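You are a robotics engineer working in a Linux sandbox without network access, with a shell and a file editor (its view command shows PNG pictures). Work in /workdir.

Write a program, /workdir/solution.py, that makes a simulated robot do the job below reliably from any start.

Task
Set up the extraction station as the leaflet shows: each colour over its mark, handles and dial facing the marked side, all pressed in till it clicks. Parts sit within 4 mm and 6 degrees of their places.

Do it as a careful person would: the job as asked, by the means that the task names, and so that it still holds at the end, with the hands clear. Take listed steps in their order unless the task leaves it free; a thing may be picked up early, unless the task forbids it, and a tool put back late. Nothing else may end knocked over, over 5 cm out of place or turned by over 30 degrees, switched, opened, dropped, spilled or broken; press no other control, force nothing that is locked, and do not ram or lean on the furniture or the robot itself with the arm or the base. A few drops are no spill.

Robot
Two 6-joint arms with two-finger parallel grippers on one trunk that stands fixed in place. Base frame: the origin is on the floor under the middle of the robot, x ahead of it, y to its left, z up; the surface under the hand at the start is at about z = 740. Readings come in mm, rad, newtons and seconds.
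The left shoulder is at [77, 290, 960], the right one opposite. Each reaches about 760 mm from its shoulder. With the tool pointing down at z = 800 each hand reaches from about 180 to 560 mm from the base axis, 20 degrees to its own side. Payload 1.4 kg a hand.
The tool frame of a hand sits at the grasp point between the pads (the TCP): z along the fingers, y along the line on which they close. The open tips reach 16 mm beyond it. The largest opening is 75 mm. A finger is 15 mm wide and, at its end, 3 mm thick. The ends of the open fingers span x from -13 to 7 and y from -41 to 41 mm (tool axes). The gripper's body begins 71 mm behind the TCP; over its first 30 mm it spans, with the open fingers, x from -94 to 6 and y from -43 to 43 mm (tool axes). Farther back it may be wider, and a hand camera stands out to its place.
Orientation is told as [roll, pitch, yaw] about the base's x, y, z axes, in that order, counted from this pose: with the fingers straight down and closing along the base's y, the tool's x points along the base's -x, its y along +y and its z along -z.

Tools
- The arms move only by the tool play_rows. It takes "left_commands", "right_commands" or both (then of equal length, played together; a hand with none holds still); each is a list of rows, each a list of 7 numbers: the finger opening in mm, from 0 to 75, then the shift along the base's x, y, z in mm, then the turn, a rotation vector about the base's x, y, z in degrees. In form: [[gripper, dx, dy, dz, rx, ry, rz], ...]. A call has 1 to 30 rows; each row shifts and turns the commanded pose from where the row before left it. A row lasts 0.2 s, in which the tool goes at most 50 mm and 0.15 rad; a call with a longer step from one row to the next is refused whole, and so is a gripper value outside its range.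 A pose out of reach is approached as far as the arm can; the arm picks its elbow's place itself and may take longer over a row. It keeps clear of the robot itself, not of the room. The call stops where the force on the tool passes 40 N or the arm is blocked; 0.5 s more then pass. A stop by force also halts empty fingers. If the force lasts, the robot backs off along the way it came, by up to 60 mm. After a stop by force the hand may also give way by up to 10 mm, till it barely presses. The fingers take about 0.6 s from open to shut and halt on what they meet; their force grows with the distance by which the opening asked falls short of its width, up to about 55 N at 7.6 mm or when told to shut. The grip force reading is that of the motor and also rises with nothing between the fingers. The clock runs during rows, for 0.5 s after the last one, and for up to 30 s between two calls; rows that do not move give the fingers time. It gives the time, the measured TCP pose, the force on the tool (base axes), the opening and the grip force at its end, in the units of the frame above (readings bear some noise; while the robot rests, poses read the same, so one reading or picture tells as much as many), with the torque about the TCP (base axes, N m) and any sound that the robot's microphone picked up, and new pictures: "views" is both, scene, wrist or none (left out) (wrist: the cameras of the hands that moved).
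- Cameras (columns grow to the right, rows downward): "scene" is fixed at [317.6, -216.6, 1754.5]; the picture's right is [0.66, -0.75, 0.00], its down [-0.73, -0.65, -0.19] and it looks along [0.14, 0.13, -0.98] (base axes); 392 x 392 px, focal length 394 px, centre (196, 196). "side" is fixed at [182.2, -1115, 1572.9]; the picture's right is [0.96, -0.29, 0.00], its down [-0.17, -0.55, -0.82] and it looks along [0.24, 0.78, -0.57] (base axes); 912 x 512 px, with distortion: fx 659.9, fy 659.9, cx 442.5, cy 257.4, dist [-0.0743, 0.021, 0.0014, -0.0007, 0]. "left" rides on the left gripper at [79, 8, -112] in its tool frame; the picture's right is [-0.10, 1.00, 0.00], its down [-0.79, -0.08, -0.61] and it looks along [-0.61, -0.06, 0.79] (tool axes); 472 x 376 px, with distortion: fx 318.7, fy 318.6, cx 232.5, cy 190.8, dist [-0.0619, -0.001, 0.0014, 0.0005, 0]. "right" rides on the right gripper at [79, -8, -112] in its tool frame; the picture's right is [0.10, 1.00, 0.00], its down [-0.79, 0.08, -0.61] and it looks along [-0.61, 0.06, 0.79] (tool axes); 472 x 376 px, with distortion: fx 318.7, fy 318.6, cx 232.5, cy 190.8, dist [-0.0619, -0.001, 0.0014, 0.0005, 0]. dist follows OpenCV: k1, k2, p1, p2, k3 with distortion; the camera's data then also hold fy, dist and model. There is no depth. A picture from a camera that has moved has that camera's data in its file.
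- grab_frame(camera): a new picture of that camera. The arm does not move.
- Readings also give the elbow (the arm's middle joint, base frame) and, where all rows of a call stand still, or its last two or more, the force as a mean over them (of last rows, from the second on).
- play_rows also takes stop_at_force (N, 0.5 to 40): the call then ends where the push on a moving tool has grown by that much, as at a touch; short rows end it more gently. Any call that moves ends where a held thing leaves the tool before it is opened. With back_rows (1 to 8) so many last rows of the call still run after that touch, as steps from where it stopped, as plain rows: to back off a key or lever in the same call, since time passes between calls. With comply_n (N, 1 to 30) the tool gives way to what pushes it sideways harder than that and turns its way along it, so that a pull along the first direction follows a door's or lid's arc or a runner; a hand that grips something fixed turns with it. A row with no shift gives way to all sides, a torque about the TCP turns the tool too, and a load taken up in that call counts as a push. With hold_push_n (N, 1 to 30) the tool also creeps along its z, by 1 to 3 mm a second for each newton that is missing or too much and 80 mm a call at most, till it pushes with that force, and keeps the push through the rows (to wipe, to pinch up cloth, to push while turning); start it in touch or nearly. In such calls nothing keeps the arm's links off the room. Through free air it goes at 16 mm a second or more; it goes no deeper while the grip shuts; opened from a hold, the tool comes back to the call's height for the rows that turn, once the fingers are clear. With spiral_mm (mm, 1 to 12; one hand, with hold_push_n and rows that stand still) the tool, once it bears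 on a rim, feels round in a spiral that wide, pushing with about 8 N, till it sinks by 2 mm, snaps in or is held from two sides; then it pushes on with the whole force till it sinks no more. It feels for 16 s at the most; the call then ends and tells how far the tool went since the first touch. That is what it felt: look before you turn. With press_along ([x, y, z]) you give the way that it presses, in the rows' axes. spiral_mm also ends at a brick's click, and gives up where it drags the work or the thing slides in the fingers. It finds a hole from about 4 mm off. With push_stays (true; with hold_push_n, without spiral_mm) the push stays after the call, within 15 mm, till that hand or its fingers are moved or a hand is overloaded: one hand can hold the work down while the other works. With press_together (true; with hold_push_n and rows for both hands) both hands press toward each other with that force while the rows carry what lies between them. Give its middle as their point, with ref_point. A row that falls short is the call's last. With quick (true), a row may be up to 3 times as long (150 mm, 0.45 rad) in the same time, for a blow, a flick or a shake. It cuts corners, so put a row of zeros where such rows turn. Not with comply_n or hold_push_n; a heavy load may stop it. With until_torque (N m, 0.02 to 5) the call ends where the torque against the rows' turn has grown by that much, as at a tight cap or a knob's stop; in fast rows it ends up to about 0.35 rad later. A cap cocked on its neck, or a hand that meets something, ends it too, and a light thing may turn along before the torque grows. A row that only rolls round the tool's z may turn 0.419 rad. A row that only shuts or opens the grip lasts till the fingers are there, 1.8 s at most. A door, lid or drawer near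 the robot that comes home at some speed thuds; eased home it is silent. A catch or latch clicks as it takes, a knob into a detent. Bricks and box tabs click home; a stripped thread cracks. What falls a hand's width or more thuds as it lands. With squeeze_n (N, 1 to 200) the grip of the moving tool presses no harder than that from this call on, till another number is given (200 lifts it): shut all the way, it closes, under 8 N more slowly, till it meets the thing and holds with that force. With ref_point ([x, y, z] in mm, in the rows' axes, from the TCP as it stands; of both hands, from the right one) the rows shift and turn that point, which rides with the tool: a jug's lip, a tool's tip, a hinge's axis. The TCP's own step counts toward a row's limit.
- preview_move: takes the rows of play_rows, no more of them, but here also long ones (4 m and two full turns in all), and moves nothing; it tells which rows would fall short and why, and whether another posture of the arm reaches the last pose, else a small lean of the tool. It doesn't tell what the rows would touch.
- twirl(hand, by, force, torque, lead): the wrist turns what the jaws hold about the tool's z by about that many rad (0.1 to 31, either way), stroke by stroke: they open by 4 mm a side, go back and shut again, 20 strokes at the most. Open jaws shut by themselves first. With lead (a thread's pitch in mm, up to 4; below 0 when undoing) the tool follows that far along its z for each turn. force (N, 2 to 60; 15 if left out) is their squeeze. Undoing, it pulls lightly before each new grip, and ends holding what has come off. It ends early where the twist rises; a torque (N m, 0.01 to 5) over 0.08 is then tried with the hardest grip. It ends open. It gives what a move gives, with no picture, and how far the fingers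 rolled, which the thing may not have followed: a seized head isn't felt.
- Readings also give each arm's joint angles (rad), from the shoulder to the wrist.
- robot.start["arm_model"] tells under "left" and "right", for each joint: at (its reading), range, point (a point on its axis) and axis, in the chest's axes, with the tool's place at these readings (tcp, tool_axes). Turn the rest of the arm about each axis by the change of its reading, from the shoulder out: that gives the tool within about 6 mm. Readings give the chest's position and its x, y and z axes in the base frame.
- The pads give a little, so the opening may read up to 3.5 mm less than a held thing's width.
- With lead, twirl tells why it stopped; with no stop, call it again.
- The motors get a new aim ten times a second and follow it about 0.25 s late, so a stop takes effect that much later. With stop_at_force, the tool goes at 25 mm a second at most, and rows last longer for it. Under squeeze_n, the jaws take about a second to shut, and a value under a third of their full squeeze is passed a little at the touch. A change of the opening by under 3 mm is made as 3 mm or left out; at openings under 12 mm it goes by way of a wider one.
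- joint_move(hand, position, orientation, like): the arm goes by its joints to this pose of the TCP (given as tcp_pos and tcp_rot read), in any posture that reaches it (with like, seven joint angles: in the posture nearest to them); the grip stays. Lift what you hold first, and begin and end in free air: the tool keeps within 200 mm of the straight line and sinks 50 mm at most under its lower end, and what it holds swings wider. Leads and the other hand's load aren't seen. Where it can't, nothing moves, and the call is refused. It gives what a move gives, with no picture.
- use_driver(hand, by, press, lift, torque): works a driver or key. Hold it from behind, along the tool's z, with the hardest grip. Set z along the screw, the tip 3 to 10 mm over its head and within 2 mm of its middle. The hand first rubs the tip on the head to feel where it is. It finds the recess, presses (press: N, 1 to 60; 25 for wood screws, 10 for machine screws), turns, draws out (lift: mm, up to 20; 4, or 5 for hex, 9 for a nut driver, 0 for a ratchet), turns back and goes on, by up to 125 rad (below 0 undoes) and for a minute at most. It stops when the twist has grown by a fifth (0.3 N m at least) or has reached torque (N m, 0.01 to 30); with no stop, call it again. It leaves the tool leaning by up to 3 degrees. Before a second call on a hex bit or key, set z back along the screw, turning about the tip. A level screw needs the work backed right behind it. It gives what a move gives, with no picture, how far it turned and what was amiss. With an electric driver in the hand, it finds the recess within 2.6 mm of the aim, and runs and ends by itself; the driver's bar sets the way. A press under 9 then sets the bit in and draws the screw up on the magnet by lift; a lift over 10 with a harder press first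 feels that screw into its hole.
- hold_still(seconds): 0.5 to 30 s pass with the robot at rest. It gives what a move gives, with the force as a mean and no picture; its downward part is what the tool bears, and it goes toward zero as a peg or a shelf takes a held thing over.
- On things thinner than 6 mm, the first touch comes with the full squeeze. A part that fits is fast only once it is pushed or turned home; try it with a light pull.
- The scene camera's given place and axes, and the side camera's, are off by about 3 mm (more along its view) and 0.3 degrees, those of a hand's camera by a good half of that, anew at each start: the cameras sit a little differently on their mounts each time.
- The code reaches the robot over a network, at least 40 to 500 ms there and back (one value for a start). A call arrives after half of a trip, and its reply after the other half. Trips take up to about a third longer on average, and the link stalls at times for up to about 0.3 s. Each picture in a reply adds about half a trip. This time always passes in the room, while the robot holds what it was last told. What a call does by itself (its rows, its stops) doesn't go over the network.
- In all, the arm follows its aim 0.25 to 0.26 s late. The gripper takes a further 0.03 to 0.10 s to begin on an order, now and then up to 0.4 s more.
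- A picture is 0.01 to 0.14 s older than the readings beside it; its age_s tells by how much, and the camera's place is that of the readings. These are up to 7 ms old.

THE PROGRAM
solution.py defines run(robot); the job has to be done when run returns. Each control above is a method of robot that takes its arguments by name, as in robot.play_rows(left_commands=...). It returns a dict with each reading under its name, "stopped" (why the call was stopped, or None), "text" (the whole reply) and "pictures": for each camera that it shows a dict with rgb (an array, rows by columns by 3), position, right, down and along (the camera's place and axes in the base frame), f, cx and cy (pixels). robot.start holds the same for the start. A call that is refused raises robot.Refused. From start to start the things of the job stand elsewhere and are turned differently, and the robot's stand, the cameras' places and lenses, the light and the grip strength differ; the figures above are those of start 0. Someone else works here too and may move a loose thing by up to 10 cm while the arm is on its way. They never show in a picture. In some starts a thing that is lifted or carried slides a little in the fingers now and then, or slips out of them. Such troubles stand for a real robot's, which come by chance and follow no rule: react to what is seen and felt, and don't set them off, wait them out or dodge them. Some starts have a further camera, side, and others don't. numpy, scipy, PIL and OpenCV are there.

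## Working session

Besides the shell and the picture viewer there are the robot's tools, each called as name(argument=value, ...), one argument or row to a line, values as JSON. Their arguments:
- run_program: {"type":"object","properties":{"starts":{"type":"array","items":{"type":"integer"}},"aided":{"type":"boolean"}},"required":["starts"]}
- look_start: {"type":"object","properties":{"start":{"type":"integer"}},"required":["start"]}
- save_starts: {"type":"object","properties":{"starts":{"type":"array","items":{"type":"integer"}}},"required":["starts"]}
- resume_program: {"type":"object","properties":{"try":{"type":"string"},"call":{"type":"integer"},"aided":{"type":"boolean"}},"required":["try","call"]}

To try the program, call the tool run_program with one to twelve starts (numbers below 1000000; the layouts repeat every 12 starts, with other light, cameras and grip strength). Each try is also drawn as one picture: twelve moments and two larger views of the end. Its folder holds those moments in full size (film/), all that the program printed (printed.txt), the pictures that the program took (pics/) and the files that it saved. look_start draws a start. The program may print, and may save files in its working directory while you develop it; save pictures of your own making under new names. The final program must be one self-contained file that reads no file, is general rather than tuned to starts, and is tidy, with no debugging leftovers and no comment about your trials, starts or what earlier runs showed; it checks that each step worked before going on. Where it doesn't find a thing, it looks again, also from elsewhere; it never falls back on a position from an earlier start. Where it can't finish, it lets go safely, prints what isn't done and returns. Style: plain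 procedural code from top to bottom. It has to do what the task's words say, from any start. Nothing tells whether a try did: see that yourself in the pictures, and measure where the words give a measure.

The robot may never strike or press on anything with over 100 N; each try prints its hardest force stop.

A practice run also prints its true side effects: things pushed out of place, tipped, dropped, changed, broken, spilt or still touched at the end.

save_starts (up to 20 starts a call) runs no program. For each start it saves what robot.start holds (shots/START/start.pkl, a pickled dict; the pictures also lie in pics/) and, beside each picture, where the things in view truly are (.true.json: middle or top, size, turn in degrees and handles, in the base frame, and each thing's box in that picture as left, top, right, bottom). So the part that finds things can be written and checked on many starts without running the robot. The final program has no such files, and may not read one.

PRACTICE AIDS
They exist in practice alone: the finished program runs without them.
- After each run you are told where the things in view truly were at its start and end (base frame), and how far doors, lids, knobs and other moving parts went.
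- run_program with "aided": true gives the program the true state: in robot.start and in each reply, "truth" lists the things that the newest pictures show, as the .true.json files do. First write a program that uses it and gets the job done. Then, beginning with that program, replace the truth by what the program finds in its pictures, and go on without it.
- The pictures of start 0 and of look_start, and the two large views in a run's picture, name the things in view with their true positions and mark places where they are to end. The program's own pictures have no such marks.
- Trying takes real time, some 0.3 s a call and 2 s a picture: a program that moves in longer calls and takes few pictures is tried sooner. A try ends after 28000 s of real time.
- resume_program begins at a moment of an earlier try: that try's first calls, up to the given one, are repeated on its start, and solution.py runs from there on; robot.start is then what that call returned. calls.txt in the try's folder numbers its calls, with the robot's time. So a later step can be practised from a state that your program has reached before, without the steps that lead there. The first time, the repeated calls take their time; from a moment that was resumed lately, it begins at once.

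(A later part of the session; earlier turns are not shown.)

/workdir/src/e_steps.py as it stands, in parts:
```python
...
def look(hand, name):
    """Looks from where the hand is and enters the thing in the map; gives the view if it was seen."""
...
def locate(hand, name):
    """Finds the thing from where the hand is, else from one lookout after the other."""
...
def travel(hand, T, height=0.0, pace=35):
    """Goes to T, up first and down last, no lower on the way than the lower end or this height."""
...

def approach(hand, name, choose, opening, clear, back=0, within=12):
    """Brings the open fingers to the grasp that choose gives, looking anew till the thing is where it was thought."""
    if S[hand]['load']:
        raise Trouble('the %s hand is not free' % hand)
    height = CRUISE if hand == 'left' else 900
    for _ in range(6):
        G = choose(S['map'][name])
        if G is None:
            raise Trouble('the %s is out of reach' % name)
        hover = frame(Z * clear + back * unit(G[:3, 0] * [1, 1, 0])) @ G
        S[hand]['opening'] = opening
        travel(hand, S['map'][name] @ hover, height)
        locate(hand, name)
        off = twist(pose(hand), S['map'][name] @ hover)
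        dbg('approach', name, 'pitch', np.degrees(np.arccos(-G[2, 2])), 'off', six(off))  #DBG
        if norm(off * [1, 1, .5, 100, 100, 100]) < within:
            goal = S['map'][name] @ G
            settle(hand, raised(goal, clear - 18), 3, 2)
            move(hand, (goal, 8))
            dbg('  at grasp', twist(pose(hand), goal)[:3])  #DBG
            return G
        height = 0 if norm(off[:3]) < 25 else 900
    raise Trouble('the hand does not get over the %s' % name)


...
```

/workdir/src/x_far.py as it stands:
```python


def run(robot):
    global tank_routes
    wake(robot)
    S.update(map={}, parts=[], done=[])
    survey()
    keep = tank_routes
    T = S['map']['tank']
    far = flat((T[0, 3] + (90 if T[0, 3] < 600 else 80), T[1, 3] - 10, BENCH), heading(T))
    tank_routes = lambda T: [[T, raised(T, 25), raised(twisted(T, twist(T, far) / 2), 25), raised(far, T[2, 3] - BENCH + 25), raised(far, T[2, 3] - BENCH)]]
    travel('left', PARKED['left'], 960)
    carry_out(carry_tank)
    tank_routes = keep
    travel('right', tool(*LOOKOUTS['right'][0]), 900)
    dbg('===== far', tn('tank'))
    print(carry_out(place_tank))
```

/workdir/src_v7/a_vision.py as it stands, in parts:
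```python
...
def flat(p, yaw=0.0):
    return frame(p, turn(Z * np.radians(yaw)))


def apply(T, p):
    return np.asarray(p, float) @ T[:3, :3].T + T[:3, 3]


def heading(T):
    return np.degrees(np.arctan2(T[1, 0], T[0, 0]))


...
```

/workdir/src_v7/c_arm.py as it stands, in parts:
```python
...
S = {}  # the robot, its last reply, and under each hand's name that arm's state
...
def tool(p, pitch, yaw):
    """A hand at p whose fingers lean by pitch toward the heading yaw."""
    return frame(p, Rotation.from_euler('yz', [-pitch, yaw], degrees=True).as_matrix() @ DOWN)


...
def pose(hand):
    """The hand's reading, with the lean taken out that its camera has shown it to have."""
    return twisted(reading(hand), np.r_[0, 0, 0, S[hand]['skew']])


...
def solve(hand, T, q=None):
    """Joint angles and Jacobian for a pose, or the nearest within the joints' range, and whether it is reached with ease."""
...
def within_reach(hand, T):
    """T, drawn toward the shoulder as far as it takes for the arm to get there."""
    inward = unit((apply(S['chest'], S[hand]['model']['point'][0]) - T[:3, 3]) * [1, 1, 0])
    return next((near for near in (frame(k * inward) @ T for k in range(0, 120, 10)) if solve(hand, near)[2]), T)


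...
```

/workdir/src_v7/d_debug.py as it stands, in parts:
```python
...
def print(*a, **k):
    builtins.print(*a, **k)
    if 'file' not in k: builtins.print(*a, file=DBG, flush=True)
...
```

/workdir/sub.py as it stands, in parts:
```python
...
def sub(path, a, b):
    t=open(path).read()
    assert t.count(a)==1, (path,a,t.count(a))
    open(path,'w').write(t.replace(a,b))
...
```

```bash
cd /workdir; cat show.py; cat lib.py; cat src/a_vision.py
```

```text
from lib import *
# show.py run scale ids...
L,V=runlog(sys.argv[1]);s=float(sys.argv[2]);ims=[]
for i in map(int,sys.argv[3:]):
    v=getview(V[i]);it=[]
    for name,T,sh,met,stock,done in V[i].get('fits',[]):
        S.update(parts=[dict(p,**PARTS[p['kind']]) for p in stock],done=done);it.append((port_model if name=='port' else model_of(name)[0] if isinstance(name,str) else part_model(dict(PARTS[name[0]],colour=name[1])),T))
    im=draw(v,it,s,crop=False);cv2.putText(im,'#%d %s'%(i,V[i]['hand']),(5,25),0,.8,(255,255,0),2);ims.append(im)
sheet(ims)
import sys,time,json,pickle,glob
dbg_resume=lambda r:False
dbg_try=dbg=dbg_fit=lambda *a:None
for _f in ['a_vision','b_models','c_arm','e_steps']: exec(compile(open(f'/workdir/src/{_f}.py').read(),_f,'exec'))
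from PIL import Image
np.set_printoptions(precision=1,suppress=True,linewidth=220)
class _R: start=pickle.load(open('/workdir/shots/0/start.pkl','rb'))
wake(_R)
def runlog(n):
    n=str(n).split('s')
    d=sorted(glob.glob(f'/workdir/runs/{int(n[0]):03d}_*'+('start'+n[1] if len(n)>1 else '')))[0]
    return pickle.load(open(d+'/log.pkl','rb'))
def getview(V):
    p=dict(V['picture']);p['rgb']=cv2.imdecode(p['rgb'],1)
    return covered(dict(make_view(p),T=V['T'],H=V['H']),gripper_bodies(V['H'],V['width']),5)
def draw(v,items,s=3,crop=True,margin=15,mask=False):
    im=v['rgb'].copy()
    if mask: im[v['free']==0,2]|=64
    im=cv2.resize(im,None,fx=s,fy=s,interpolation=cv2.INTER_CUBIC);al=[]
    for model,T in items:
        p,uv,n,w=find_edges(v,model,T,2)
        m=project(v,apply(T,p));al.append(m)
        for a,b,nn,ww in zip(m,uv,n,w):
            ok=ww>0.3 and abs((a-b)@nn)<1
            cv2.circle(im,tuple(np.round(((a+.5)*s-.5)*16).astype(int)),20,(0,255,0) if ok else (255,0,255),-1,cv2.LINE_AA,4)
    al=np.vstack(al) if al else []
    if crop and len(al):
        lo=np.maximum(al.min(0)-margin,0).astype(int)*s;hi=(al.max(0)+margin).astype(int)*s
        im=im[lo[1]:hi[1],lo[0]:hi[0]]
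    return np.ascontiguousarray(im[::-1,::-1])
def sheet(ims,out='v/a.png',W=1900):
    Sh=np.zeros((8000,W,3),np.uint8);x=y=h=0
    for im in ims:
        im=im[:,:W]
        if x+im.shape[1]>W:x=0;y+=h;h=0
        Sh[y:y+im.shape[0],x:x+im.shape[1]]=im;x+=im.shape[1]+4;h=max(h,im.shape[0]+4)
    Image.fromarray(Sh[:y+h]).save(out)
"""Sets up the extraction station: rack, tubes, top, stopcocks, cartridges, gauge.

Poses are 4 x 4 matrices in mm. A thing's frame has its origin under its middle, X toward the
blue end and Z up; marks, handles and dial face its -Y. An arm's readings are off by some degrees,
so each arm keeps its own map of the things and works from what its camera sees from close by.
"""
from itertools import permutations

import cv2
import numpy as np
from scipy.ndimage import map_coordinates
from scipy.spatial.transform import Rotation

X, Y, Z = np.eye(3)
RED, YELLOW, BLUE, COLOUR, LIGHT, DARK, EDGE = range(7)
COLOURS = ('red', 'yellow', 'blue')
STATIONS = (-48, 0, 48)
BENCH = 740.0
inv, norm = np.linalg.inv, np.linalg.norm


# ---------------------------------------------------------------- geometry

def unit(v):
    return v / (norm(v, axis=-1, keepdims=True) + 1e-12)


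def turn(v):
    return Rotation.from_rotvec(v).as_matrix()


def frame(p=(0, 0, 0), R=np.eye(3)):
    T = np.eye(4)
    T[:3, :3], T[:3, 3] = R, p
    return T


def flat(p, yaw=0.0):
    return frame(p, turn(Z * np.radians(yaw)))


def apply(T, p):
    return np.asarray(p, float) @ T[:3, :3].T + T[:3, 3]


def heading(T):
    return np.degrees(np.arctan2(T[1, 0], T[0, 0]))


def twist(A, B):
    """The shift and the turn, in base axes, that lead from pose A to pose B."""
    return np.r_[B[:3, 3] - A[:3, 3], Rotation.from_matrix(B[:3, :3] @ A[:3, :3].T).as_rotvec()]


def twisted(T, d):
    return frame(T[:3, 3] + d[:3], turn(d[3:]) @ T[:3, :3])


def corners(lo, hi):
    return np.array([(x, y, z) for x in (lo[0], hi[0]) for y in (lo[1], hi[1]) for z in (lo[2], hi[2])], float)


# ---------------------------------------------------------------- pictures

def make_view(picture):
    rgb = picture['rgb'].astype(np.float32)
    r, g, b = np.moveaxis(rgb, 2, 0)
    hues = [r - np.maximum(g, b), np.minimum(r, g) - b, b - np.maximum(r, g)]
    light = .7 * r + .3 * g
    axes = np.array([picture['right'], picture['down'], picture['along']], float).T
    return dict(T=frame(picture['position'], Rotation.from_matrix(axes).as_matrix()),
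                rgb=picture['rgb'],  #DBG
                f=np.array([picture['f'], picture.get('fy', picture['f'])]),
                c=np.array([picture['cx'], picture['cy']]),
                dist=np.array(picture.get('dist', np.zeros(5)), float),
                maps=np.array(hues + [np.max(hues, 0), light, -light, light]),
                value=rgb.max(2), free=np.ones(light.shape, np.uint8))


def project(view, p):
    c = apply(inv(view['T']), p)
    z = np.maximum(c[..., 2], 1.0)
    x, y = np.clip(c[..., 0] / z, -1.3, 1.3), np.clip(c[..., 1] / z, -1.3, 1.3)
    k1, k2, p1, p2, k3 = view['dist']
    r = x * x + y * y
    s = 1 + r * (k1 + r * (k2 + r * k3))
    u = x * s + 2 * p1 * x * y + p2 * (r + 2 * x * x)
    v = y * s + 2 * p2 * x * y + p1 * (r + 2 * y * y)
    return np.stack([u, v], -1) * view['f'] + view['c']


def in_sight(view, uv):
    h, w = view['free'].shape
    u, v = np.round(uv[..., 0]).astype(int), np.round(uv[..., 1]).astype(int)
    return (u > 2) & (u < w - 3) & (v > 2) & (v < h - 3) & (view['free'][v.clip(0, h - 1), u.clip(0, w - 1)] > 0)


def covered(view, bodies, margin=3):
    """The view without what lies behind these convex bodies, each given by its corners."""
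    free = view['free'].copy()
    for body in bodies:
        hull = cv2.convexHull(np.round(project(view, body)).astype(np.int32))
        cv2.fillConvexPoly(free, hull, 0)
        cv2.polylines(free, [hull], True, 0, 2 * margin)
    return dict(view, free=free)


def gripper_bodies(H, opening):
    tip = [(7.5, 0, 16), (7.5, 1.5, 16), (-6, 0, 17), (8, 6.2, -13), (8, 0, -13), (-24, 0, -13)]
    root = tip[3:] + [(8, 23.4, -54), (8, 25, -70), (8, 0, -70), (-50, 0, -44)]
    bodies = [(np.array(part) + Y * opening / 2) * [1, side, 1] for part in (tip, root) for side in (-1, 1)]
    return [apply(H, body) for body in bodies + [corners((-20, -60, -80), (8, 60, -58))]]


# ---------------------------------------------------------------- contours
# A contour point is a row: place (3), tangent (3), the way to the side on which its channel
# reads higher (3), channel, shown. A model gives, for an eye in its frame, such rows and the
# solids that may hide them: boxes (low, high) and upright cylinders (x, y, radius, z0, z1).

def contour(p, tangent, inward, channel, shown=True):
    k = len(p)
    return np.column_stack([p, np.broadcast_to(tangent, (k, 3)), np.broadcast_to(inward, (k, 3)),
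                            np.full(k, channel), np.broadcast_to(shown, k)])


def line(a, b, inward, channel, shown=True, k=8):
    a, b = np.array(a, float), np.array(b, float)
    return contour(a + np.outer((np.arange(k) + 1) / (k + 1), b - a), unit(b - a), inward, channel, shown)


def spokes(k, axis=Z):
    t = (np.arange(k) + .5) * 2 * np.pi / k
    return np.outer(np.cos(t), X) + np.outer(np.sin(t), np.cross(axis, X))


def circle(centre, r, side, channel, k=24, axis=Z, shown=True):
    e = spokes(k, axis)
    return contour(centre + r * e, np.cross(axis, e), side * e, channel, shown)


def rim(eye, centre, r, up, channel, half=1, k=20):
    """The near (half 1) or far (half -1) arc of a circle round an upright cylinder."""
    e = spokes(k)
    return contour(centre + r * e, np.cross(Z, e), up * Z, channel, half * (e @ unit((eye - centre) * [1, 1, 0])) > .3)


def flanks(eye, foot, r, z0, z1, channel, k=6):
    """The two straight outlines of an upright cylinder."""
    d = (eye - foot) * [1, 1, 0]
    s = min(r / norm(d), .9)
    sides = [s * unit(d) + side * np.sqrt(1 - s * s) * np.cross(Z, unit(d)) for side in (-1, 1)]
    return np.vstack([line(foot + r * e + z0 * Z, foot + r * e + z1 * Z, -e, channel, k=k) for e in sides])


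def outline(eye, lo, hi, channel, trim=0.0, k=10):
    """The level edges of a box that bound it as seen from the eye."""
    box, out = np.array([lo, hi], float), []
    for axis, side in ((0, -1), (0, 1), (1, -1), (1, 1)):
        a, b, inward = box[1].copy(), box[1].copy(), -side * np.eye(3)[axis]
        a[axis] = b[axis] = box[(side + 1) // 2, axis]
        a[1 - axis], b[1 - axis] = box[0, 1 - axis] + trim, box[1, 1 - axis] - trim
        if side * (eye[axis] - a[axis]) > 0:
            a[2], b[2], inward = box[0, 2], box[0, 2], Z
        out.append(line(a, b, inward, channel, k=k))
    return np.vstack(out)


def joined(*pieces):
    """One model made of several, each given as (model, place)."""
    def model(eye):
        rows, solids = [], []
        for piece, place in pieces:
            place = np.array(place, float)
            c, s = piece(eye - place)
            rows.append(c + np.r_[place, np.zeros(8)])
            solids += [b + (place if len(b) == 2 else place[[0, 1, 0, 2, 2]] * [1, 1, 0, 1, 1]) for b in map(np.array, s)]
        return np.vstack(rows), solids
    return model


def obstacle(model):
    """A model that only hides things."""
    return lambda eye: (np.zeros((0, 11)), model(eye)[1])


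def hidden(eye, p, solids):
    d = eye - p + 1e-9
    length, out = norm(d, axis=1), np.zeros(len(p), bool)
    for solid in solids:
        if len(solid) == 2:
            a, b = (solid[0] - p) / d, (solid[1] - p) / d
            t0, t1 = np.minimum(a, b).max(1), np.maximum(a, b).min(1)
        else:
            x, y, r, z0, z1 = solid
            o, dd = p[:, :2] - [x, y], (d[:, :2] ** 2).sum(1)
            mid = -(o * d[:, :2]).sum(1) / dd
            half = np.sqrt(np.maximum(mid ** 2 - ((o ** 2).sum(1) - r * r) / dd, 0))
            a, b = (z0 - p[:, 2]) / d[:, 2], (z1 - p[:, 2]) / d[:, 2]
            t0, t1 = np.maximum(mid - half, np.minimum(a, b)), np.minimum(mid + half, np.maximum(a, b))
        out |= (t0 < 1) & ((t1 > t0) & (t0 * length > 3) | ((t1 - np.maximum(t0, 0)) * length > 6))
    return out


# ---------------------------------------------------------------- fitting

def find_edges(view, model, T, reach):
    """Looks across the model's contours, up to reach pixels, for the steps that they should show."""
    eye = apply(inv(T), view['T'][:3, 3])
    c, solids = model(eye)
    c = c[c[:, 10] > 0]
    uv = project(view, apply(T, c[:, :3]))
    along = unit(project(view, apply(T, c[:, :3] + .1 * c[:, 3:6])) - uv)
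    across = along[:, ::-1] * [1, -1]
    side = ((project(view, apply(T, c[:, :3] + c[:, 6:9])) - uv) * across).sum(1)
    keep = in_sight(view, uv) & (np.abs(side) > .1) & ~hidden(eye, c[:, :3], solids)
    c, uv, along, across = c[keep], uv[keep], along[keep], (across * np.sign(side)[:, None])[keep]
    s = np.arange(-reach - 1.5, reach + 1.51, .5)
    grid = uv[:, None, None] + s[:, None, None] * across[:, None, None] + np.c_[[-1, 0, 1]] * along[:, None, None]
    channel = np.broadcast_to(c[:, 9, None, None], grid.shape[:3])
    profile = map_coordinates(view['maps'], [channel, grid[..., 1], grid[..., 0]], order=1, mode='nearest').mean(2)
    level = map_coordinates(view['value'], [grid[:, 2:-2, 1, 1], grid[:, 2:-2, 1, 0]], order=1, mode='nearest')
    step = (profile[:, 4:] + profile[:, 3:-1] - profile[:, 1:-3] - profile[:, :-4]) / 2
    step = np.where(c[:, 9:10] == EDGE, np.abs(step), step)
    contrast, s, i = step / (level + 20), s[2:-2], np.arange(len(c))
    peak = (step[:, 1:-1] >= step[:, :-2]) & (step[:, 1:-1] > step[:, 2:]) & in_sight(view, grid[:, 3:-3, 1])
    k = np.argmax(peak * np.minimum(contrast[:, 1:-1], .25) * np.exp(-.5 * (s[1:-1] / reach) ** 2), 1) + 1
    before, at, after = step[i, k - 1], step[i, k], step[i, k + 1]
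    weight = peak[i, k - 1] * np.clip((contrast[i, k] - .03) / .07, 0, 1)
    offset = np.where(weight > 0, s[k] + .25 * (before - after) / np.minimum(before - 2 * at + after, -1e-6), 0)
    return c[:, :3], uv + offset[:, None] * across, across, weight


def fit(view, model, T0, spread=(25, 25, 25, 6, 6, 15), reaches=(11, 8, 5, 3, 2, 2), pivot=(0, 0, 0)):
    """Moves the model from T0 onto the picture's edges; spread (mm, degrees) is how far off T0 may be.

    Gives the pose, the share of the contour points in sight that were met, and their number."""
    def pose(d):
        R = turn(d[3:])
        return T0 @ frame(pivot - R @ pivot + d[:3], R)

    def miss(d):
        return ((project(view, apply(pose(d), points)) - uv) * across).sum(1)

    prior = np.diag(1 / np.r_[spread[:3], np.radians(spread[3:])] ** 2)
    d = np.zeros(6)
    for reach in reaches:
        points, uv, across, weight = find_edges(view, model, pose(d), reach)
        if weight.sum() < 6:
            return T0, 0.0, 0
        for scale in (reach / 2, reach / 3, reach / 4):
            e = miss(d)
            A = np.array([(miss(d + h) - e) / h.sum() for h in np.diag([.01] * 3 + [1e-4] * 3)]).T
            w = weight / (1 + (e / scale) ** 2) ** 2 / scale ** 2
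            d = d - np.linalg.solve(A.T @ (A * w[:, None]) + prior, A.T @ (w * e) + prior @ d)
    met = weight * (np.abs(miss(d)) < 1)
    return pose(d), met.mean(), met.sum()


def spot_maps(view):
    """For each channel that spots use, how clearly each free pixel shows it, from 0 to 1."""
    hues = view['maps'][:LIGHT] / (view['value'] + 20)
    hues = (hues - np.median(hues, axis=(1, 2), keepdims=True).clip(0) - .1) / .15
    dark = (.8 - view['maps'][LIGHT] / np.median(view['maps'][LIGHT][view['free'] > 0])) / .15
    return {channel: (np.clip(m, 0, 1) * view['free']).astype(np.float32)
            for channel, m in [*enumerate(hues), (DARK, dark)]}


def spread_out(layer, channel, sigma):
    layer = cv2.GaussianBlur(layer, (0, 0), sigma)
    return layer if channel == DARK else np.sqrt(np.minimum(layer, .4) / .4)


def aligned(view, spots, T, span=30):
    """T, moved by up to span mm across the line of sight to where its spots look most right."""
    maps = spot_maps(view)
    scale = view['f'][0] / max(apply(inv(view['T']), T[:3, 3])[2], 50)
    ticks = np.linspace(-span, span, 41) * scale
    du, dv = np.meshgrid(ticks, ticks)
    layers = {channel: spread_out(maps[channel], channel, 6 * scale) for channel in {spot[3] for spot in spots}}
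    score = 0
    for x, y, z, channel, weight in spots:
        u, v = project(view, apply(T, (x, y, z)))
        score = score + weight * map_coordinates(layers[channel], [v + dv, u + du], order=1)
    k = np.argmax(score)
    return frame(view['T'][:3, :3] @ [du.flat[k], dv.flat[k], 0] / scale) @ T


def search(view, spots, centre, span, level, count):
    """Upright poses round a centre at which a thing's spots (x, y, z, channel, weight) look right."""
    cell, pad = 3.0, 45
    n = int(span / cell)
    ticks = np.arange(-n - pad, n + pad + 1) * cell
    gx, gy = np.meshgrid(centre[0] + ticks, centre[1] + ticks, indexing='ij')
    maps = spot_maps(view)
    found = []
    for floor in (level - 22, level, level + 22):
        layers = {}
        for z, channel in {spot[2:4] for spot in spots}:
            uv = project(view, np.dstack([gx, gy, np.full_like(gx, floor + z)])).astype(np.float32)
            layers[z, channel] = spread_out(cv2.remap(maps[channel], uv[..., 0], uv[..., 1], cv2.INTER_LINEAR), channel, 7 / cell)
        for yaw in range(-180, 180, 6):
            score = 0
            for x, y, z, channel, weight in spots:
                i, j = np.round(apply(flat((0, 0, 0), yaw), (x, y, 0))[:2] / cell).astype(int) + pad
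                score = score + weight * layers[z, channel][i:i + 2 * n + 1, j:j + 2 * n + 1]
            for _ in range(2):
                i, j = np.unravel_index(score.argmax(), score.shape)
                found.append((score[i, j], flat((gx[i + pad, j + pad], gy[i + pad, j + pad], floor), yaw)))
                score[max(i - 15, 0):i + 16, max(j - 15, 0):j + 16] = -9
    poses = []
    for score, T in sorted(found, key=lambda f: -f[0]):
        if score > .9 and len(poses) < count and all(
                norm(twist(T, other) * [1, 1, .3, 0, 0, 100]) > 25 for other in poses):
            poses.append(T)
    return poses
```

```bash
cd /workdir; cat src/b_models.py; cat brief.sh; for d in runs/032_*; do echo == $d; grep -E "approach|no tank|goal|set down|far|Trouble" $d/dbg.txt | head -20 | cut -c1-150; done | grep -v "^$" | head -90
```

```text
# ---------------------------------------------------------------- the things

PORT = np.array([113, 0, 50.5])


def port_model(eye):
    foot = PORT * [1, 1, 0]
    c = [rim(eye, PORT, 8.5, -1, YELLOW, -1), flanks(eye, foot, 8.5, 41.2, 50.5, YELLOW, 3),
         rim(eye, foot + 41.2 * Z, 8.5, 1, YELLOW),
         circle(PORT - 1.5 * Z, 3.3, -1, DARK, 12, shown=spokes(12) @ unit((eye - PORT) * [1, 1, 0]) < 0),
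         outline(eye, (84, -11.5, 23.8), (125, 11.5, 41.1), DARK, 2, 6)]
    return np.vstack(c), [(113, 0, 8.5, 41.2, 47.6), ((84, -11.5, 23.8), (125, 11.5, 41.1))]


def tank_model(eye):
    port, solids = port_model(eye)
    c = [port, outline(eye, (-84, -42, 2), (84, 42, 92), EDGE, 2, 8)]
    for colour, x in enumerate(STATIONS):
        x0, x1, y, z0, z1 = x - 12.1, x + 12.1, -42.2, 9.4, 22
        c += [line((x0, y, z0), (x1, y, z0), Z, colour), line((x0, y, z1), (x1, y, z1), -Z, colour),
              line((x0, y, z0), (x0, y, z1), X, colour, k=5), line((x1, y, z0), (x1, y, z1), -X, colour, k=5)]
    c += [circle(np.array([x, y, .5]), 7, -1, DARK, 12) for x in (-74, 74) for y in (-33, 33)]
    a, b = np.array([-108, 0, 33]), np.array([-90, 0, 33])
    e = unit(np.cross(X, eye - a))
    c += [line(a + side * 3.6 * e, b + side * 3.6 * e, -side * e, YELLOW, k=6) for side in (-1, 1)]
    return np.vstack(c), solids


def rack_model(eye):
    c = [outline(eye, (-72.5, -25, 36.7), (72.5, 25, 42.2), LIGHT, 9), outline(eye, (-76.5, -34, 0), (76.5, 34, 5), LIGHT, 9)]
    for colour, x in enumerate(STATIONS):
        centre = np.array([x, 0, 42.2])
        c += [circle(centre, 13, -1, colour, 32), circle(centre, 9.2, 1, colour, 32)]
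    for foot in (-24 * X, 24 * X):
        c += [flanks(eye, foot, 5.8, 44, 76, DARK), rim(eye, foot + 42.2 * Z, 5.8, 1, DARK, k=12),
              rim(eye, foot + 80 * Z, 4.6, -1, DARK, -1, k=12)]
    return np.vstack(c), [(-24, 0, 6.3, 42.2, 80), (24, 0, 6.3, 42.2, 80), ((-72.5, -25, 36.7), (72.5, 25, 42.2)),
                          ((-72, -20, 4), (-66, 20, 41)), ((66, -20, 4), (72, 20, 41))]


def top_model(eye):
    c = [outline(eye, (-85, -43, 12), (85, 43, 20), LIGHT, 6)]
    for colour, x in enumerate(STATIONS):
        centre = np.array([x, 0, 37])
        if unit(eye - centre)[2] > .25:
            c += [circle(centre, 11.3, -1, colour, 32), circle(centre, 7.4, 1, colour, 32), circle(centre, 3, -1, DARK, 12)]
    for side in (-1, 1):
        c += [line((-68, 13 * side, 37), (68, 13 * side, 37), -side * Y, LIGHT, side * eye[1] > 30),
              line((-79, 43 * side, 20), (79, 43 * side, 20), -side * Y, LIGHT, side * eye[1] > 90)]
        peg = np.array([72 * side, 30 * np.sign(eye[1]), 0])
        for angle in (-1, 1):
            e = turn(angle * Z) @ unit((eye - peg) * [1, 1, 0])
            c.append(line(peg + 2.2 * e, peg + 5.3 * e + 4 * Z, -e, DARK, k=7))
    return np.vstack(c), [((-68, -13, 20), (68, 13, 37)), ((-84, -42, 13), (84, 42, 19))]


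def block_model(eye):
    return outline(eye, (-66, -88, 0), (66, 88, 26), DARK, 8, 16), [((-65, -87, 1), (65, 87, 25.5))]


def band(eye, r, z0, z1, colour, k=6):
    return np.vstack([flanks(eye, 0 * Z, r, z0, z1, colour, k), rim(eye, z0 * Z, r, 1, colour)])


def tube_model(eye, colour):
    return np.vstack([band(eye, 8.1, 52.4, 70, colour), rim(eye, 70 * Z, 8.1, -1, colour),
                      flanks(eye, 0 * Z, 8.1, 14, 50, LIGHT)]), [(0, 0, 8.2, 8, 75)]


def cartridge_model(eye, colour):
    return np.vstack([band(eye, 7.8, 42.3, 57.9, colour), rim(eye, 57.9 * Z, 7.8, -1, colour),
                      circle(66 * Z, 6.4, 1, LIGHT, 16), rim(eye, 66 * Z, 9.3, -1, LIGHT, -1),
                      flanks(eye, 0 * Z, 7.6, 9, 42, LIGHT, 10), rim(eye, 8.5 * Z, 7.6, 1, LIGHT)]), [(0, 0, 7.5, 9, 63)]


def stopcock_model(eye, colour):
    lo, hi = np.array([-2.1, -15.8, 9.4]), np.array([2.1, -10.2, 26.5])
    c = [band(eye, 6.9, 26.5, 34.7, colour, 4), rim(eye, 34.7 * Z, 6.9, -1, colour, -1), flanks(eye, 0 * Z, 7, 9, 20, EDGE, 5),
         *[line((3.85 * side, -6.5, 18), (3.85 * side, -10, 18), -side * X, colour, k=3) for side in (-1, 1)],
         outline(eye, lo, hi, colour, .5, 3)]
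    for p in corners(lo, hi)[::2]:
        out = np.sign(p - (lo + hi) / 2) * [1, 1, 0]
        facing = out * (eye - p) > 0
        c.append(line(p, p + Z * (9 if out[1] < 0 else 5), -unit(out), colour, facing[0] != facing[1], 6))
    return np.vstack(c), [(0, 0, 6.9, 8, 33), (lo, hi)]


def gauge_model(eye, colour):
    centre = 41 * Z - .9 * Y
    lean = spokes(32, Y) @ unit(eye - centre)
    return np.vstack([circle(centre - 8.5 * Y, 18, -1, LIGHT, 32, Y, eye[1] < -20),
                      circle(centre + 7.4 * Y, 19.6, -1, DARK, 32, Y, lean * eye[1] < -.15 * abs(eye[1])),
                      circle(centre - 8.5 * Y, 19.2, -1, DARK, 32, Y, lean * eye[1] > .15 * abs(eye[1])),
                      *[line((6.9 * side, -4.9, 10), (6.9 * side, -4.9, 18), -side * X, YELLOW, k=6) for side in (-1, 1)]
                      ]), [((-16, -7, 30), (16, 7, 52))]


# For each kind of part: its model, radius and length; over its foot, the height of its colour and of
# the grip; in the stand, its row, its foot's height and its hole's radius; at the station, what takes
# it, its foot's height there, how deep it goes in, how far it may stand proud before it is pressed, and
# the opening with which the fingers leave it.
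PARTS = {kind: dict(zip('model r length band grip row foot hole host seat depth proud leave'.split(), values)) for kind, values in dict(
    tube=(tube_model, 8.1, 75, 61, 73, 22, 12, 8.6, 'rack', 4.0, 38, 5, 20),
    stopcock=(stopcock_model, 6.9, 35, 31, 31, -66, 18, 3.0, 'top', 29.0, 8, 5, 34),
    cartridge=(cartridge_model, 7.8, 66, 50, 48, -22, 4, 8.3, 'top', 55.7, 8, 10, 34),
    gauge=(gauge_model, 19.8, 61, 41, 50, 66, 18, 3.3, 'tank', 42.6, 8, 5, 45)).items()}


FACING = ('stopcock', 'gauge')


def turns(part):
    """The turns, in degrees, from which to look for a part's front."""
    return (0, -12, 12, -24, 24) if part['kind'] in FACING else (0,)


def part_model(part):
    return lambda eye: part['model'](eye, part['colour'])


def hole_model(part):
    return lambda eye: (circle((26 - part['foot']) * Z, part['hole'], -1, DARK, 16), [])


def part_bodies(part):
    """The corners of the boxes that the part takes up."""
    boxes = [(20, 9, 21, 61), (7, 8, 8, 21), (3, 3, 0, 8)] if part['kind'] == 'gauge' else [(part['r'], part['r'], 0, part['length'])]
    return [corners((-x, -y, z0), (x, y, z1)) for x, y, z0, z1 in boxes]


def seat_of(part):
    return np.array([PORT[0] if part['kind'] == 'gauge' else STATIONS[part['colour']], 0, part['seat']])


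def full_stock():
    return [dict(spec, kind=kind, colour=COLOUR, at='stand', place=np.array([x, spec['row'], spec['foot']]))
            for kind, spec in PARTS.items() for x in ([0] if kind == 'gauge' else [-44, 0, 44])]


def stand_model(parts):
    return joined((block_model, 0 * Z), *[((part_model if p['at'] == 'stand' else hole_model)(p), p['place']) for p in parts])


def stand_spots(parts):
    spots = [(*p['place'][:2], p['foot'] + p['band'], p['colour'], .5) for p in parts if p['at'] == 'stand' and p['kind'] != 'gauge']
    spots += [(x, y, 20, DARK, .25) for x in (-58, -22, 22, 58) for y in (-80, -44, 0, 44, 80)]
    return spots + [(x, y, 20, DARK, -.15) for x in (-84, 84) for y in (-60, 0, 60)] + [
        (x, y, 20, DARK, -.15) for x in (-40, 0, 40) for y in (-115, 110)]


def ring_spots(y, z):
    return [(x, y, z, colour, 1) for colour, x in enumerate(STATIONS)]
python3 summ.py $1 | grep -v "=====.*calls\|rel \|no rack in\|no top in\|set up\|drawn\|set down\|follow" | cut -c1-170 | awk '/MISSED/{k=$(NF-1)" "$NF; if(k==p){n++;next} if(p)print "   MISSED",p,n; p=k;n=1;next} {if(p)print "   MISSED",p,n; p=""; print} END{if(p)print "   MISSED",p,n}'
== runs/032_start11
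[7 14s] approach tank pitch 35.00 off [ 0.1  0.5  7.4  0.8 -0.8 -0.1]
[10 20s] tank goal [ 619.7 -130.1] -70.11 lift 25.00
[17 32s] set down tank [([621.0, -144.0, 786.0], -71.0, 0)]
[18 35s] ===== far [([621.0, -144.0, 786.0], -71.0, 0)]
[20 39s] approach tank pitch 35.00 off [-1.3  1.9 -1.  -0.1  0.2 -0.3]
[23 47s] tank goal [ 500. -120.] -110.00 lift 30.00
[30 60s] set down tank [([497.0, -131.0, 786.0], -110.0, 0)]
[32 63s] approach tank pitch 10.00 off [ 4.5 -0.7 -3.8  0.6  1.7  0.5]
[35 70s] tank goal [405. -75.] -158.00 lift 105.00
[42 85s] set down tank [([394.0, -89.0, 786.0], -159.0, 0)]
== runs/032_start2
[6 17s] approach tank pitch 40.00 off [ 0.5  4.3  6.9  0.2  0.2 -2.1]
[9 25s] tank goal [ 686.9 -120.8] -108.65 lift 25.00
[16 41s] set down tank [([684.0, -136.0, 786.0], -109.0, 0)]
[17 44s] ===== far [([684.0, -136.0, 786.0], -109.0, 0)]
[19 49s] approach tank pitch 45.00 off [-1.9 -3.2 -4.5  0.2 -0.2 -0. ]
[22 59s] tank goal [450. -90.] -135.00 lift 30.00
[29 76s] set down tank [([440.0, -99.0, 786.0], -137.0, 0)]
[31 80s] approach tank pitch 10.00 off [3.4 0.8 0.7 0.9 0.1 0. ]
[34 90s] tank goal [405. -90.] -158.00 lift 30.00
[41 104s] set down tank [([386.0, -99.0, 786.0], -160.0, 0)]
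== runs/032_start5
[5 13s] approach tank pitch 40.00 off [49.4 -5.6 -1.  -0.8  1.  -3.3]
[6 15s] approach tank pitch 40.00 off [43.   1.3  0.4 -0.1 -0.  -2.3]
[7 18s] approach tank pitch 45.00 off [ 2.3 -2.2 -0.1  0.   0.3  0. ]
[10 25s] tank goal [656.9 -87. ] -106.98 lift 25.00
[17 38s] set down tank [([655.0, -94.0, 786.0], -110.0, 0)]
[18 41s] ===== far [([655.0, -94.0, 786.0], -110.0, 0)]
[20 45s] approach tank pitch 45.00 off [-0.2  0.6 -2.7 -0.1 -0.4  0.8]
[23 53s] tank goal [450. -90.] -85.00 lift 30.00
[30 67s] set down tank [([452.0, -101.0, 786.0], -89.0, 0)]
[32 71s] approach tank pitch 10.00 off [-3.3 -0.2  6.6  1.8  0.2  0. ]
[35 78s] tank goal [405. -75.] -158.00 lift 105.00
[42 93s] set down tank [([391.0, -85.0, 786.0], -161.0, 0)]
== runs/032_start6
[7 19s] approach tank pitch 40.00 off [ 0.6  0.9  6.  -0.3  0.3  0.6]
[10 26s] tank goal [ 679.6 -133.6] -89.44 lift 25.00
[17 41s] set down tank [([674.0, -143.0, 786.0], -90.0, 0)]
[18 44s] ===== far [([674.0, -143.0, 786.0], -90.0, 0)]
[20 49s] approach tank pitch 50.00 off [ 1.3  2.  -2.   0.5 -0.2  0.8]
[23 56s] tank goal [ 450. -120.] -135.00 lift 105.00
[30 76s] set down tank [([436.0, -121.0, 786.0], -134.0, 0)]
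[32 80s] approach tank pitch 10.00 off [ 2.3  6.6  4.6  0.5  1.3 -0.6]
[35 87s] tank goal [405. -90.] -158.00 lift 30.00
[42 100s] set down tank [([392.0, -95.0, 786.0], -157.0, 0)]
== runs/032_start8
[7 20s] approach tank pitch 45.00 off [ 1.   1.8  3.8  0.7  0.2 -0.1]
[10 26s] tank goal [ 662.3 -136.5] -65.68 lift 25.00
[17 41s] set down tank [([666.0, -149.0, 786.0], -67.0, 0)]
[18 44s] ===== far [([666.0, -149.0, 786.0], -67.0, 0)]
[20 49s] approach tank pitch 50.00 off [ 5.   3.2 -3.3  0.3  1.   0.3]
[23 58s] tank goal [ 450. -120.] -135.00 lift 30.00
[30 74s] set down tank [([438.0, -125.0, 786.0], -136.0, 0)]
[32 77s] approach tank pitch 10.00 off [ 0.1  4.1 -0.   1.3 -0.1 -0. ]
[35 86s] tank goal [405. -90.] -158.00 lift 30.00
[42 99s] set down tank [([388.0, -102.0, 786.0], -159.0, 0)]
== runs/032_start9
[7 16s]   no tank in #6
[8 20s] approach tank pitch 45.00 off [217.8  75.6 -89.4  -7.8 -30.1 -36.4]
[9 23s]   no tank in #8
[10 29s] approach tank pitch 50.00 off [221.3  74.1 -90.7 -12.2 -36.6 -36.6]
[11 32s]   no tank in #10
[12 37s] approach tank pitch 50.00 off [220.3  76.9 -94.4 -13.1 -37.4 -36.6]
[13 40s]   no tank in #12
[14 45s] approach tank pitch 50.00 off [220.1  74.  -95.8 -11.9 -36.9 -36.2]
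[15 48s]   no tank in #14
[16 53s] approach tank pitch 50.00 off [221.3  74.4 -92.5 -12.  -36.3 -36.3]
[17 56s]   no tank in #16
[18 60s] approach tank pitch 50.00 off [218.3  75.  -96.4 -12.9 -37.  -36.4]
Trouble: the hand does not get over the tank.
[20 65s]   no tank in #18
[21 71s] approach tank pitch 50.00 off [223.   75.4 -92.2 -11.8 -36.3 -36. ]
[22 74s]   no tank in #20
[23 78s] approach tank pitch 50.00 off [224.   81.4 -90.5 -14.4 -35.9 -37.5]
[24 81s]   no tank in #22
[25 86s] approach tank pitch 50.00 off [221.4  76.5 -91.1 -11.2 -37.5 -36.3]
[26 89s]   no tank in #24
```

```bash
cd /workdir; OMP_NUM_THREADS=1 python3 show.py 32s9 2 6 7 8 9
```

```text
(no output)
```

View /workdir/v/a.png

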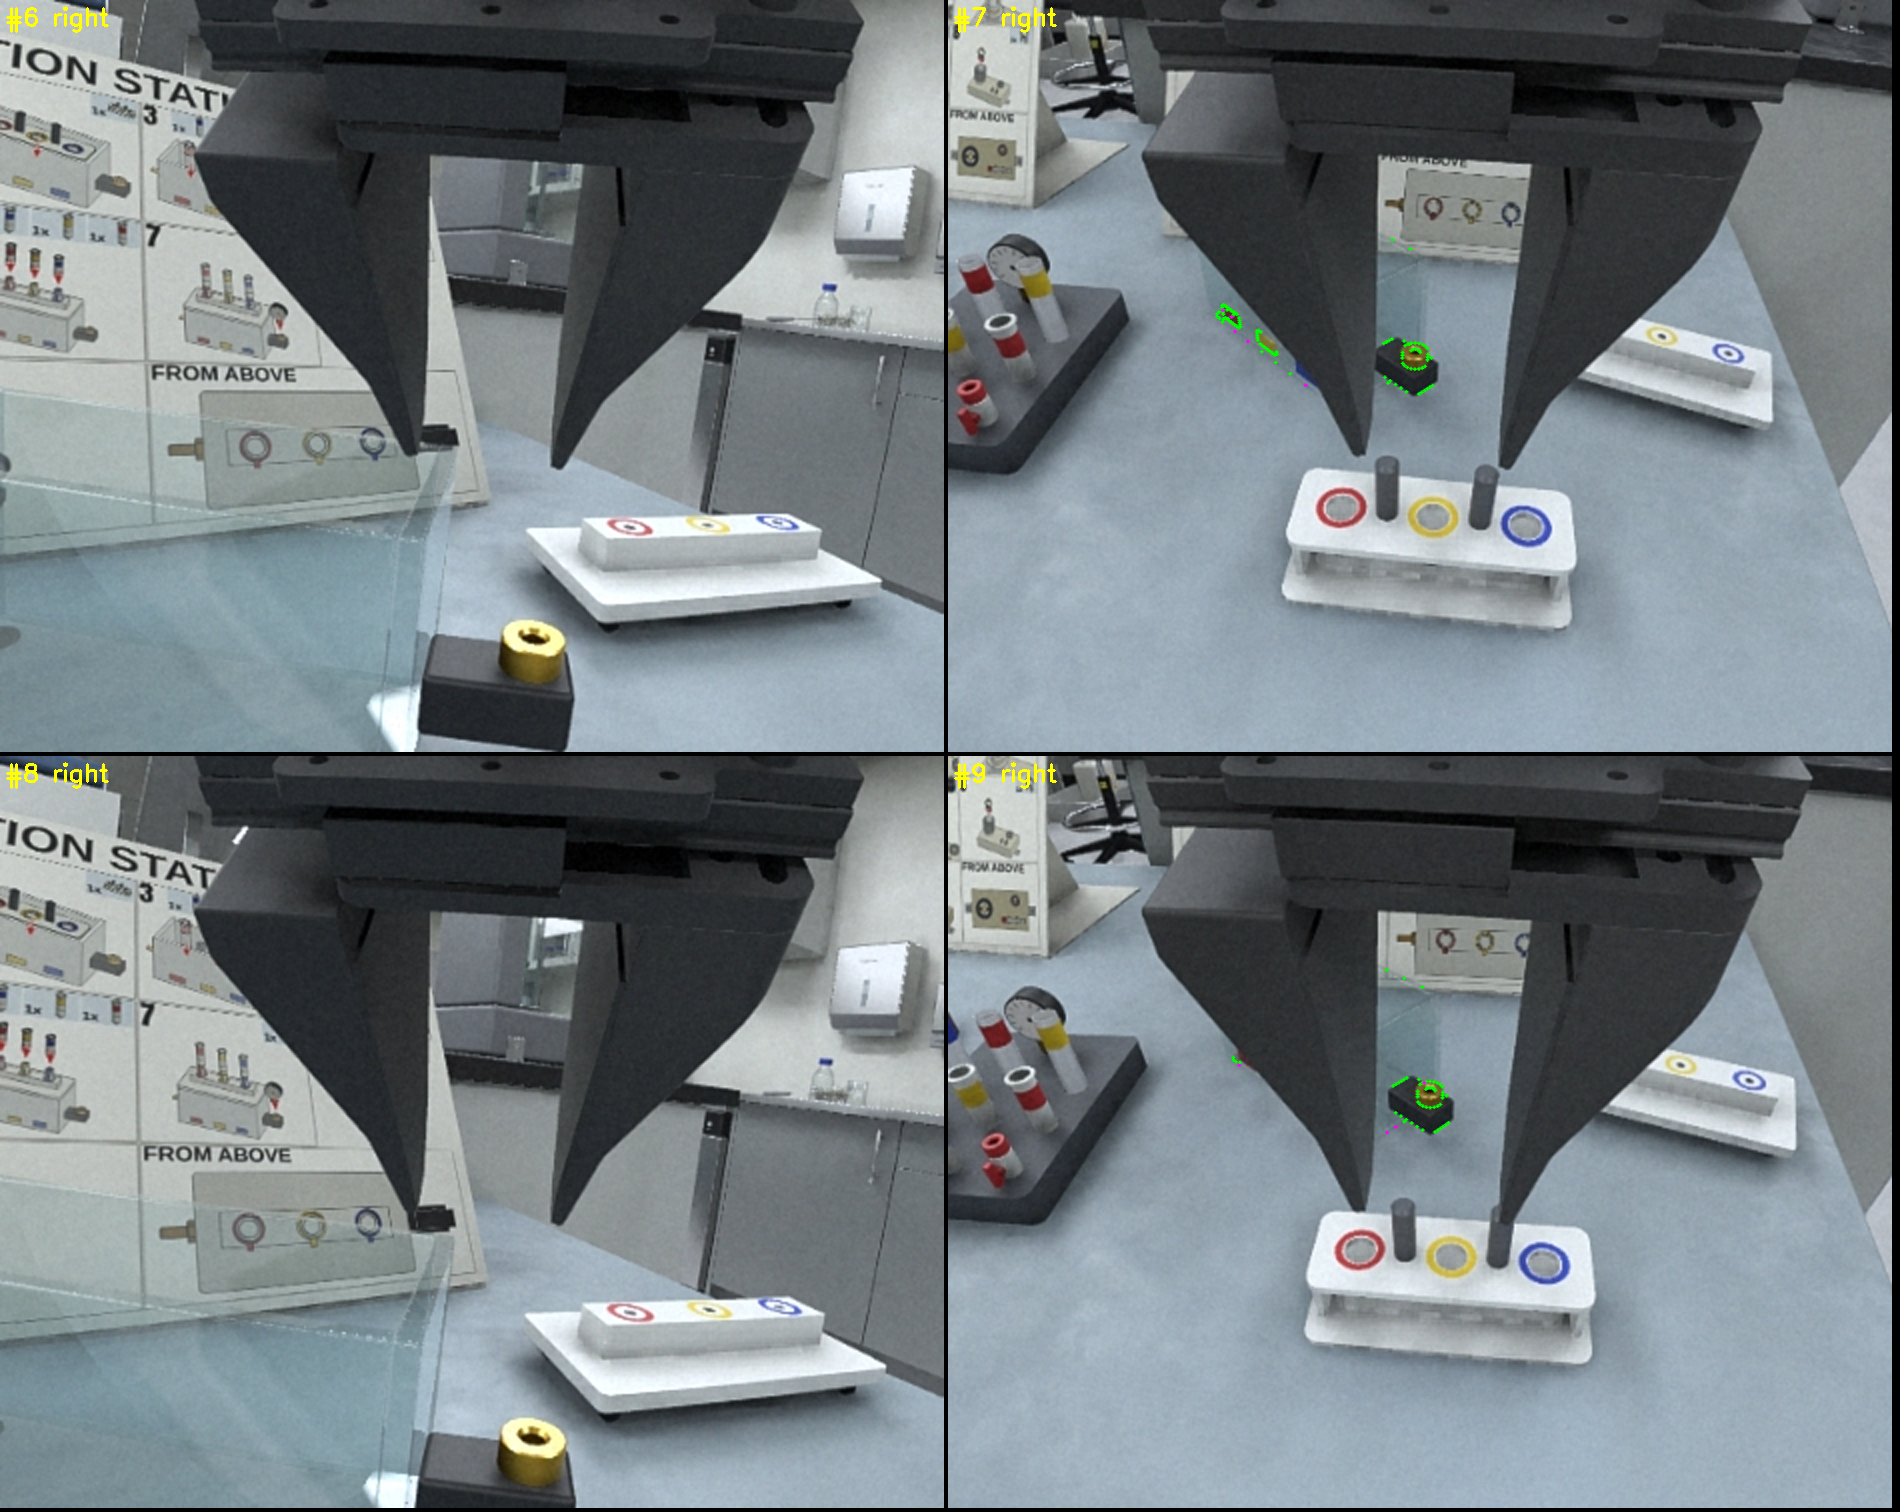

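```bash
cd /workdir; cp -r src src_v8; python3 - <<'EOF'
exec(open('/workdir/sub.py').read())
sub(E,'''        travel(hand, S['map'][name] @ hover, height)
        locate(hand, name)
''','''        travel(hand, S['map'][name] @ hover, height)
        if not look(hand, name):
            step_back(hand)
            locate(hand, name)
''')
sub(E,'''def approach(hand, name''','''def step_back(hand):
    """Opens the empty hand and draws it up and back, to a wider view of what lies under it."""
    here = pose(hand)
    yaw, S[hand]['opening'] = heading(here) - 180, 75
    travel(hand, within_reach(hand, tool(apply(flat((*here[:2, 3], 960), yaw), -80 * X), 15, yaw)), 960)


def approach(hand, name''')
EOF
python3 build.py e_steps.py,x_far.py; OMP_NUM_THREADS=1 python3 - <<'EOF'
from lib import *
# reach of the step back from many hover poses
bad=0;n=0
for hand,xs,ys,yaws in (('right',range(380,700,40),range(-420,-100,40),range(-60,30,20)),('left',range(340,600,40),range(-140,160,40),range(-80,20,20))):
  for x in xs:
    for y in ys:
      for yaw in yaws:
        if not any(solve(hand,tool((x,y,860),p,yaw))[2] for p in (10,30,50)): continue
        T=within_reach(hand, tool(apply(flat((x,y,960), yaw), -80 * X), 15, yaw)); n+=1
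        if not solve(hand,T)[2]: bad+=1; print(hand,x,y,yaw) if bad<25 else None
print(bad,n)
EOF
```

```text
1491 lines
0 580
```

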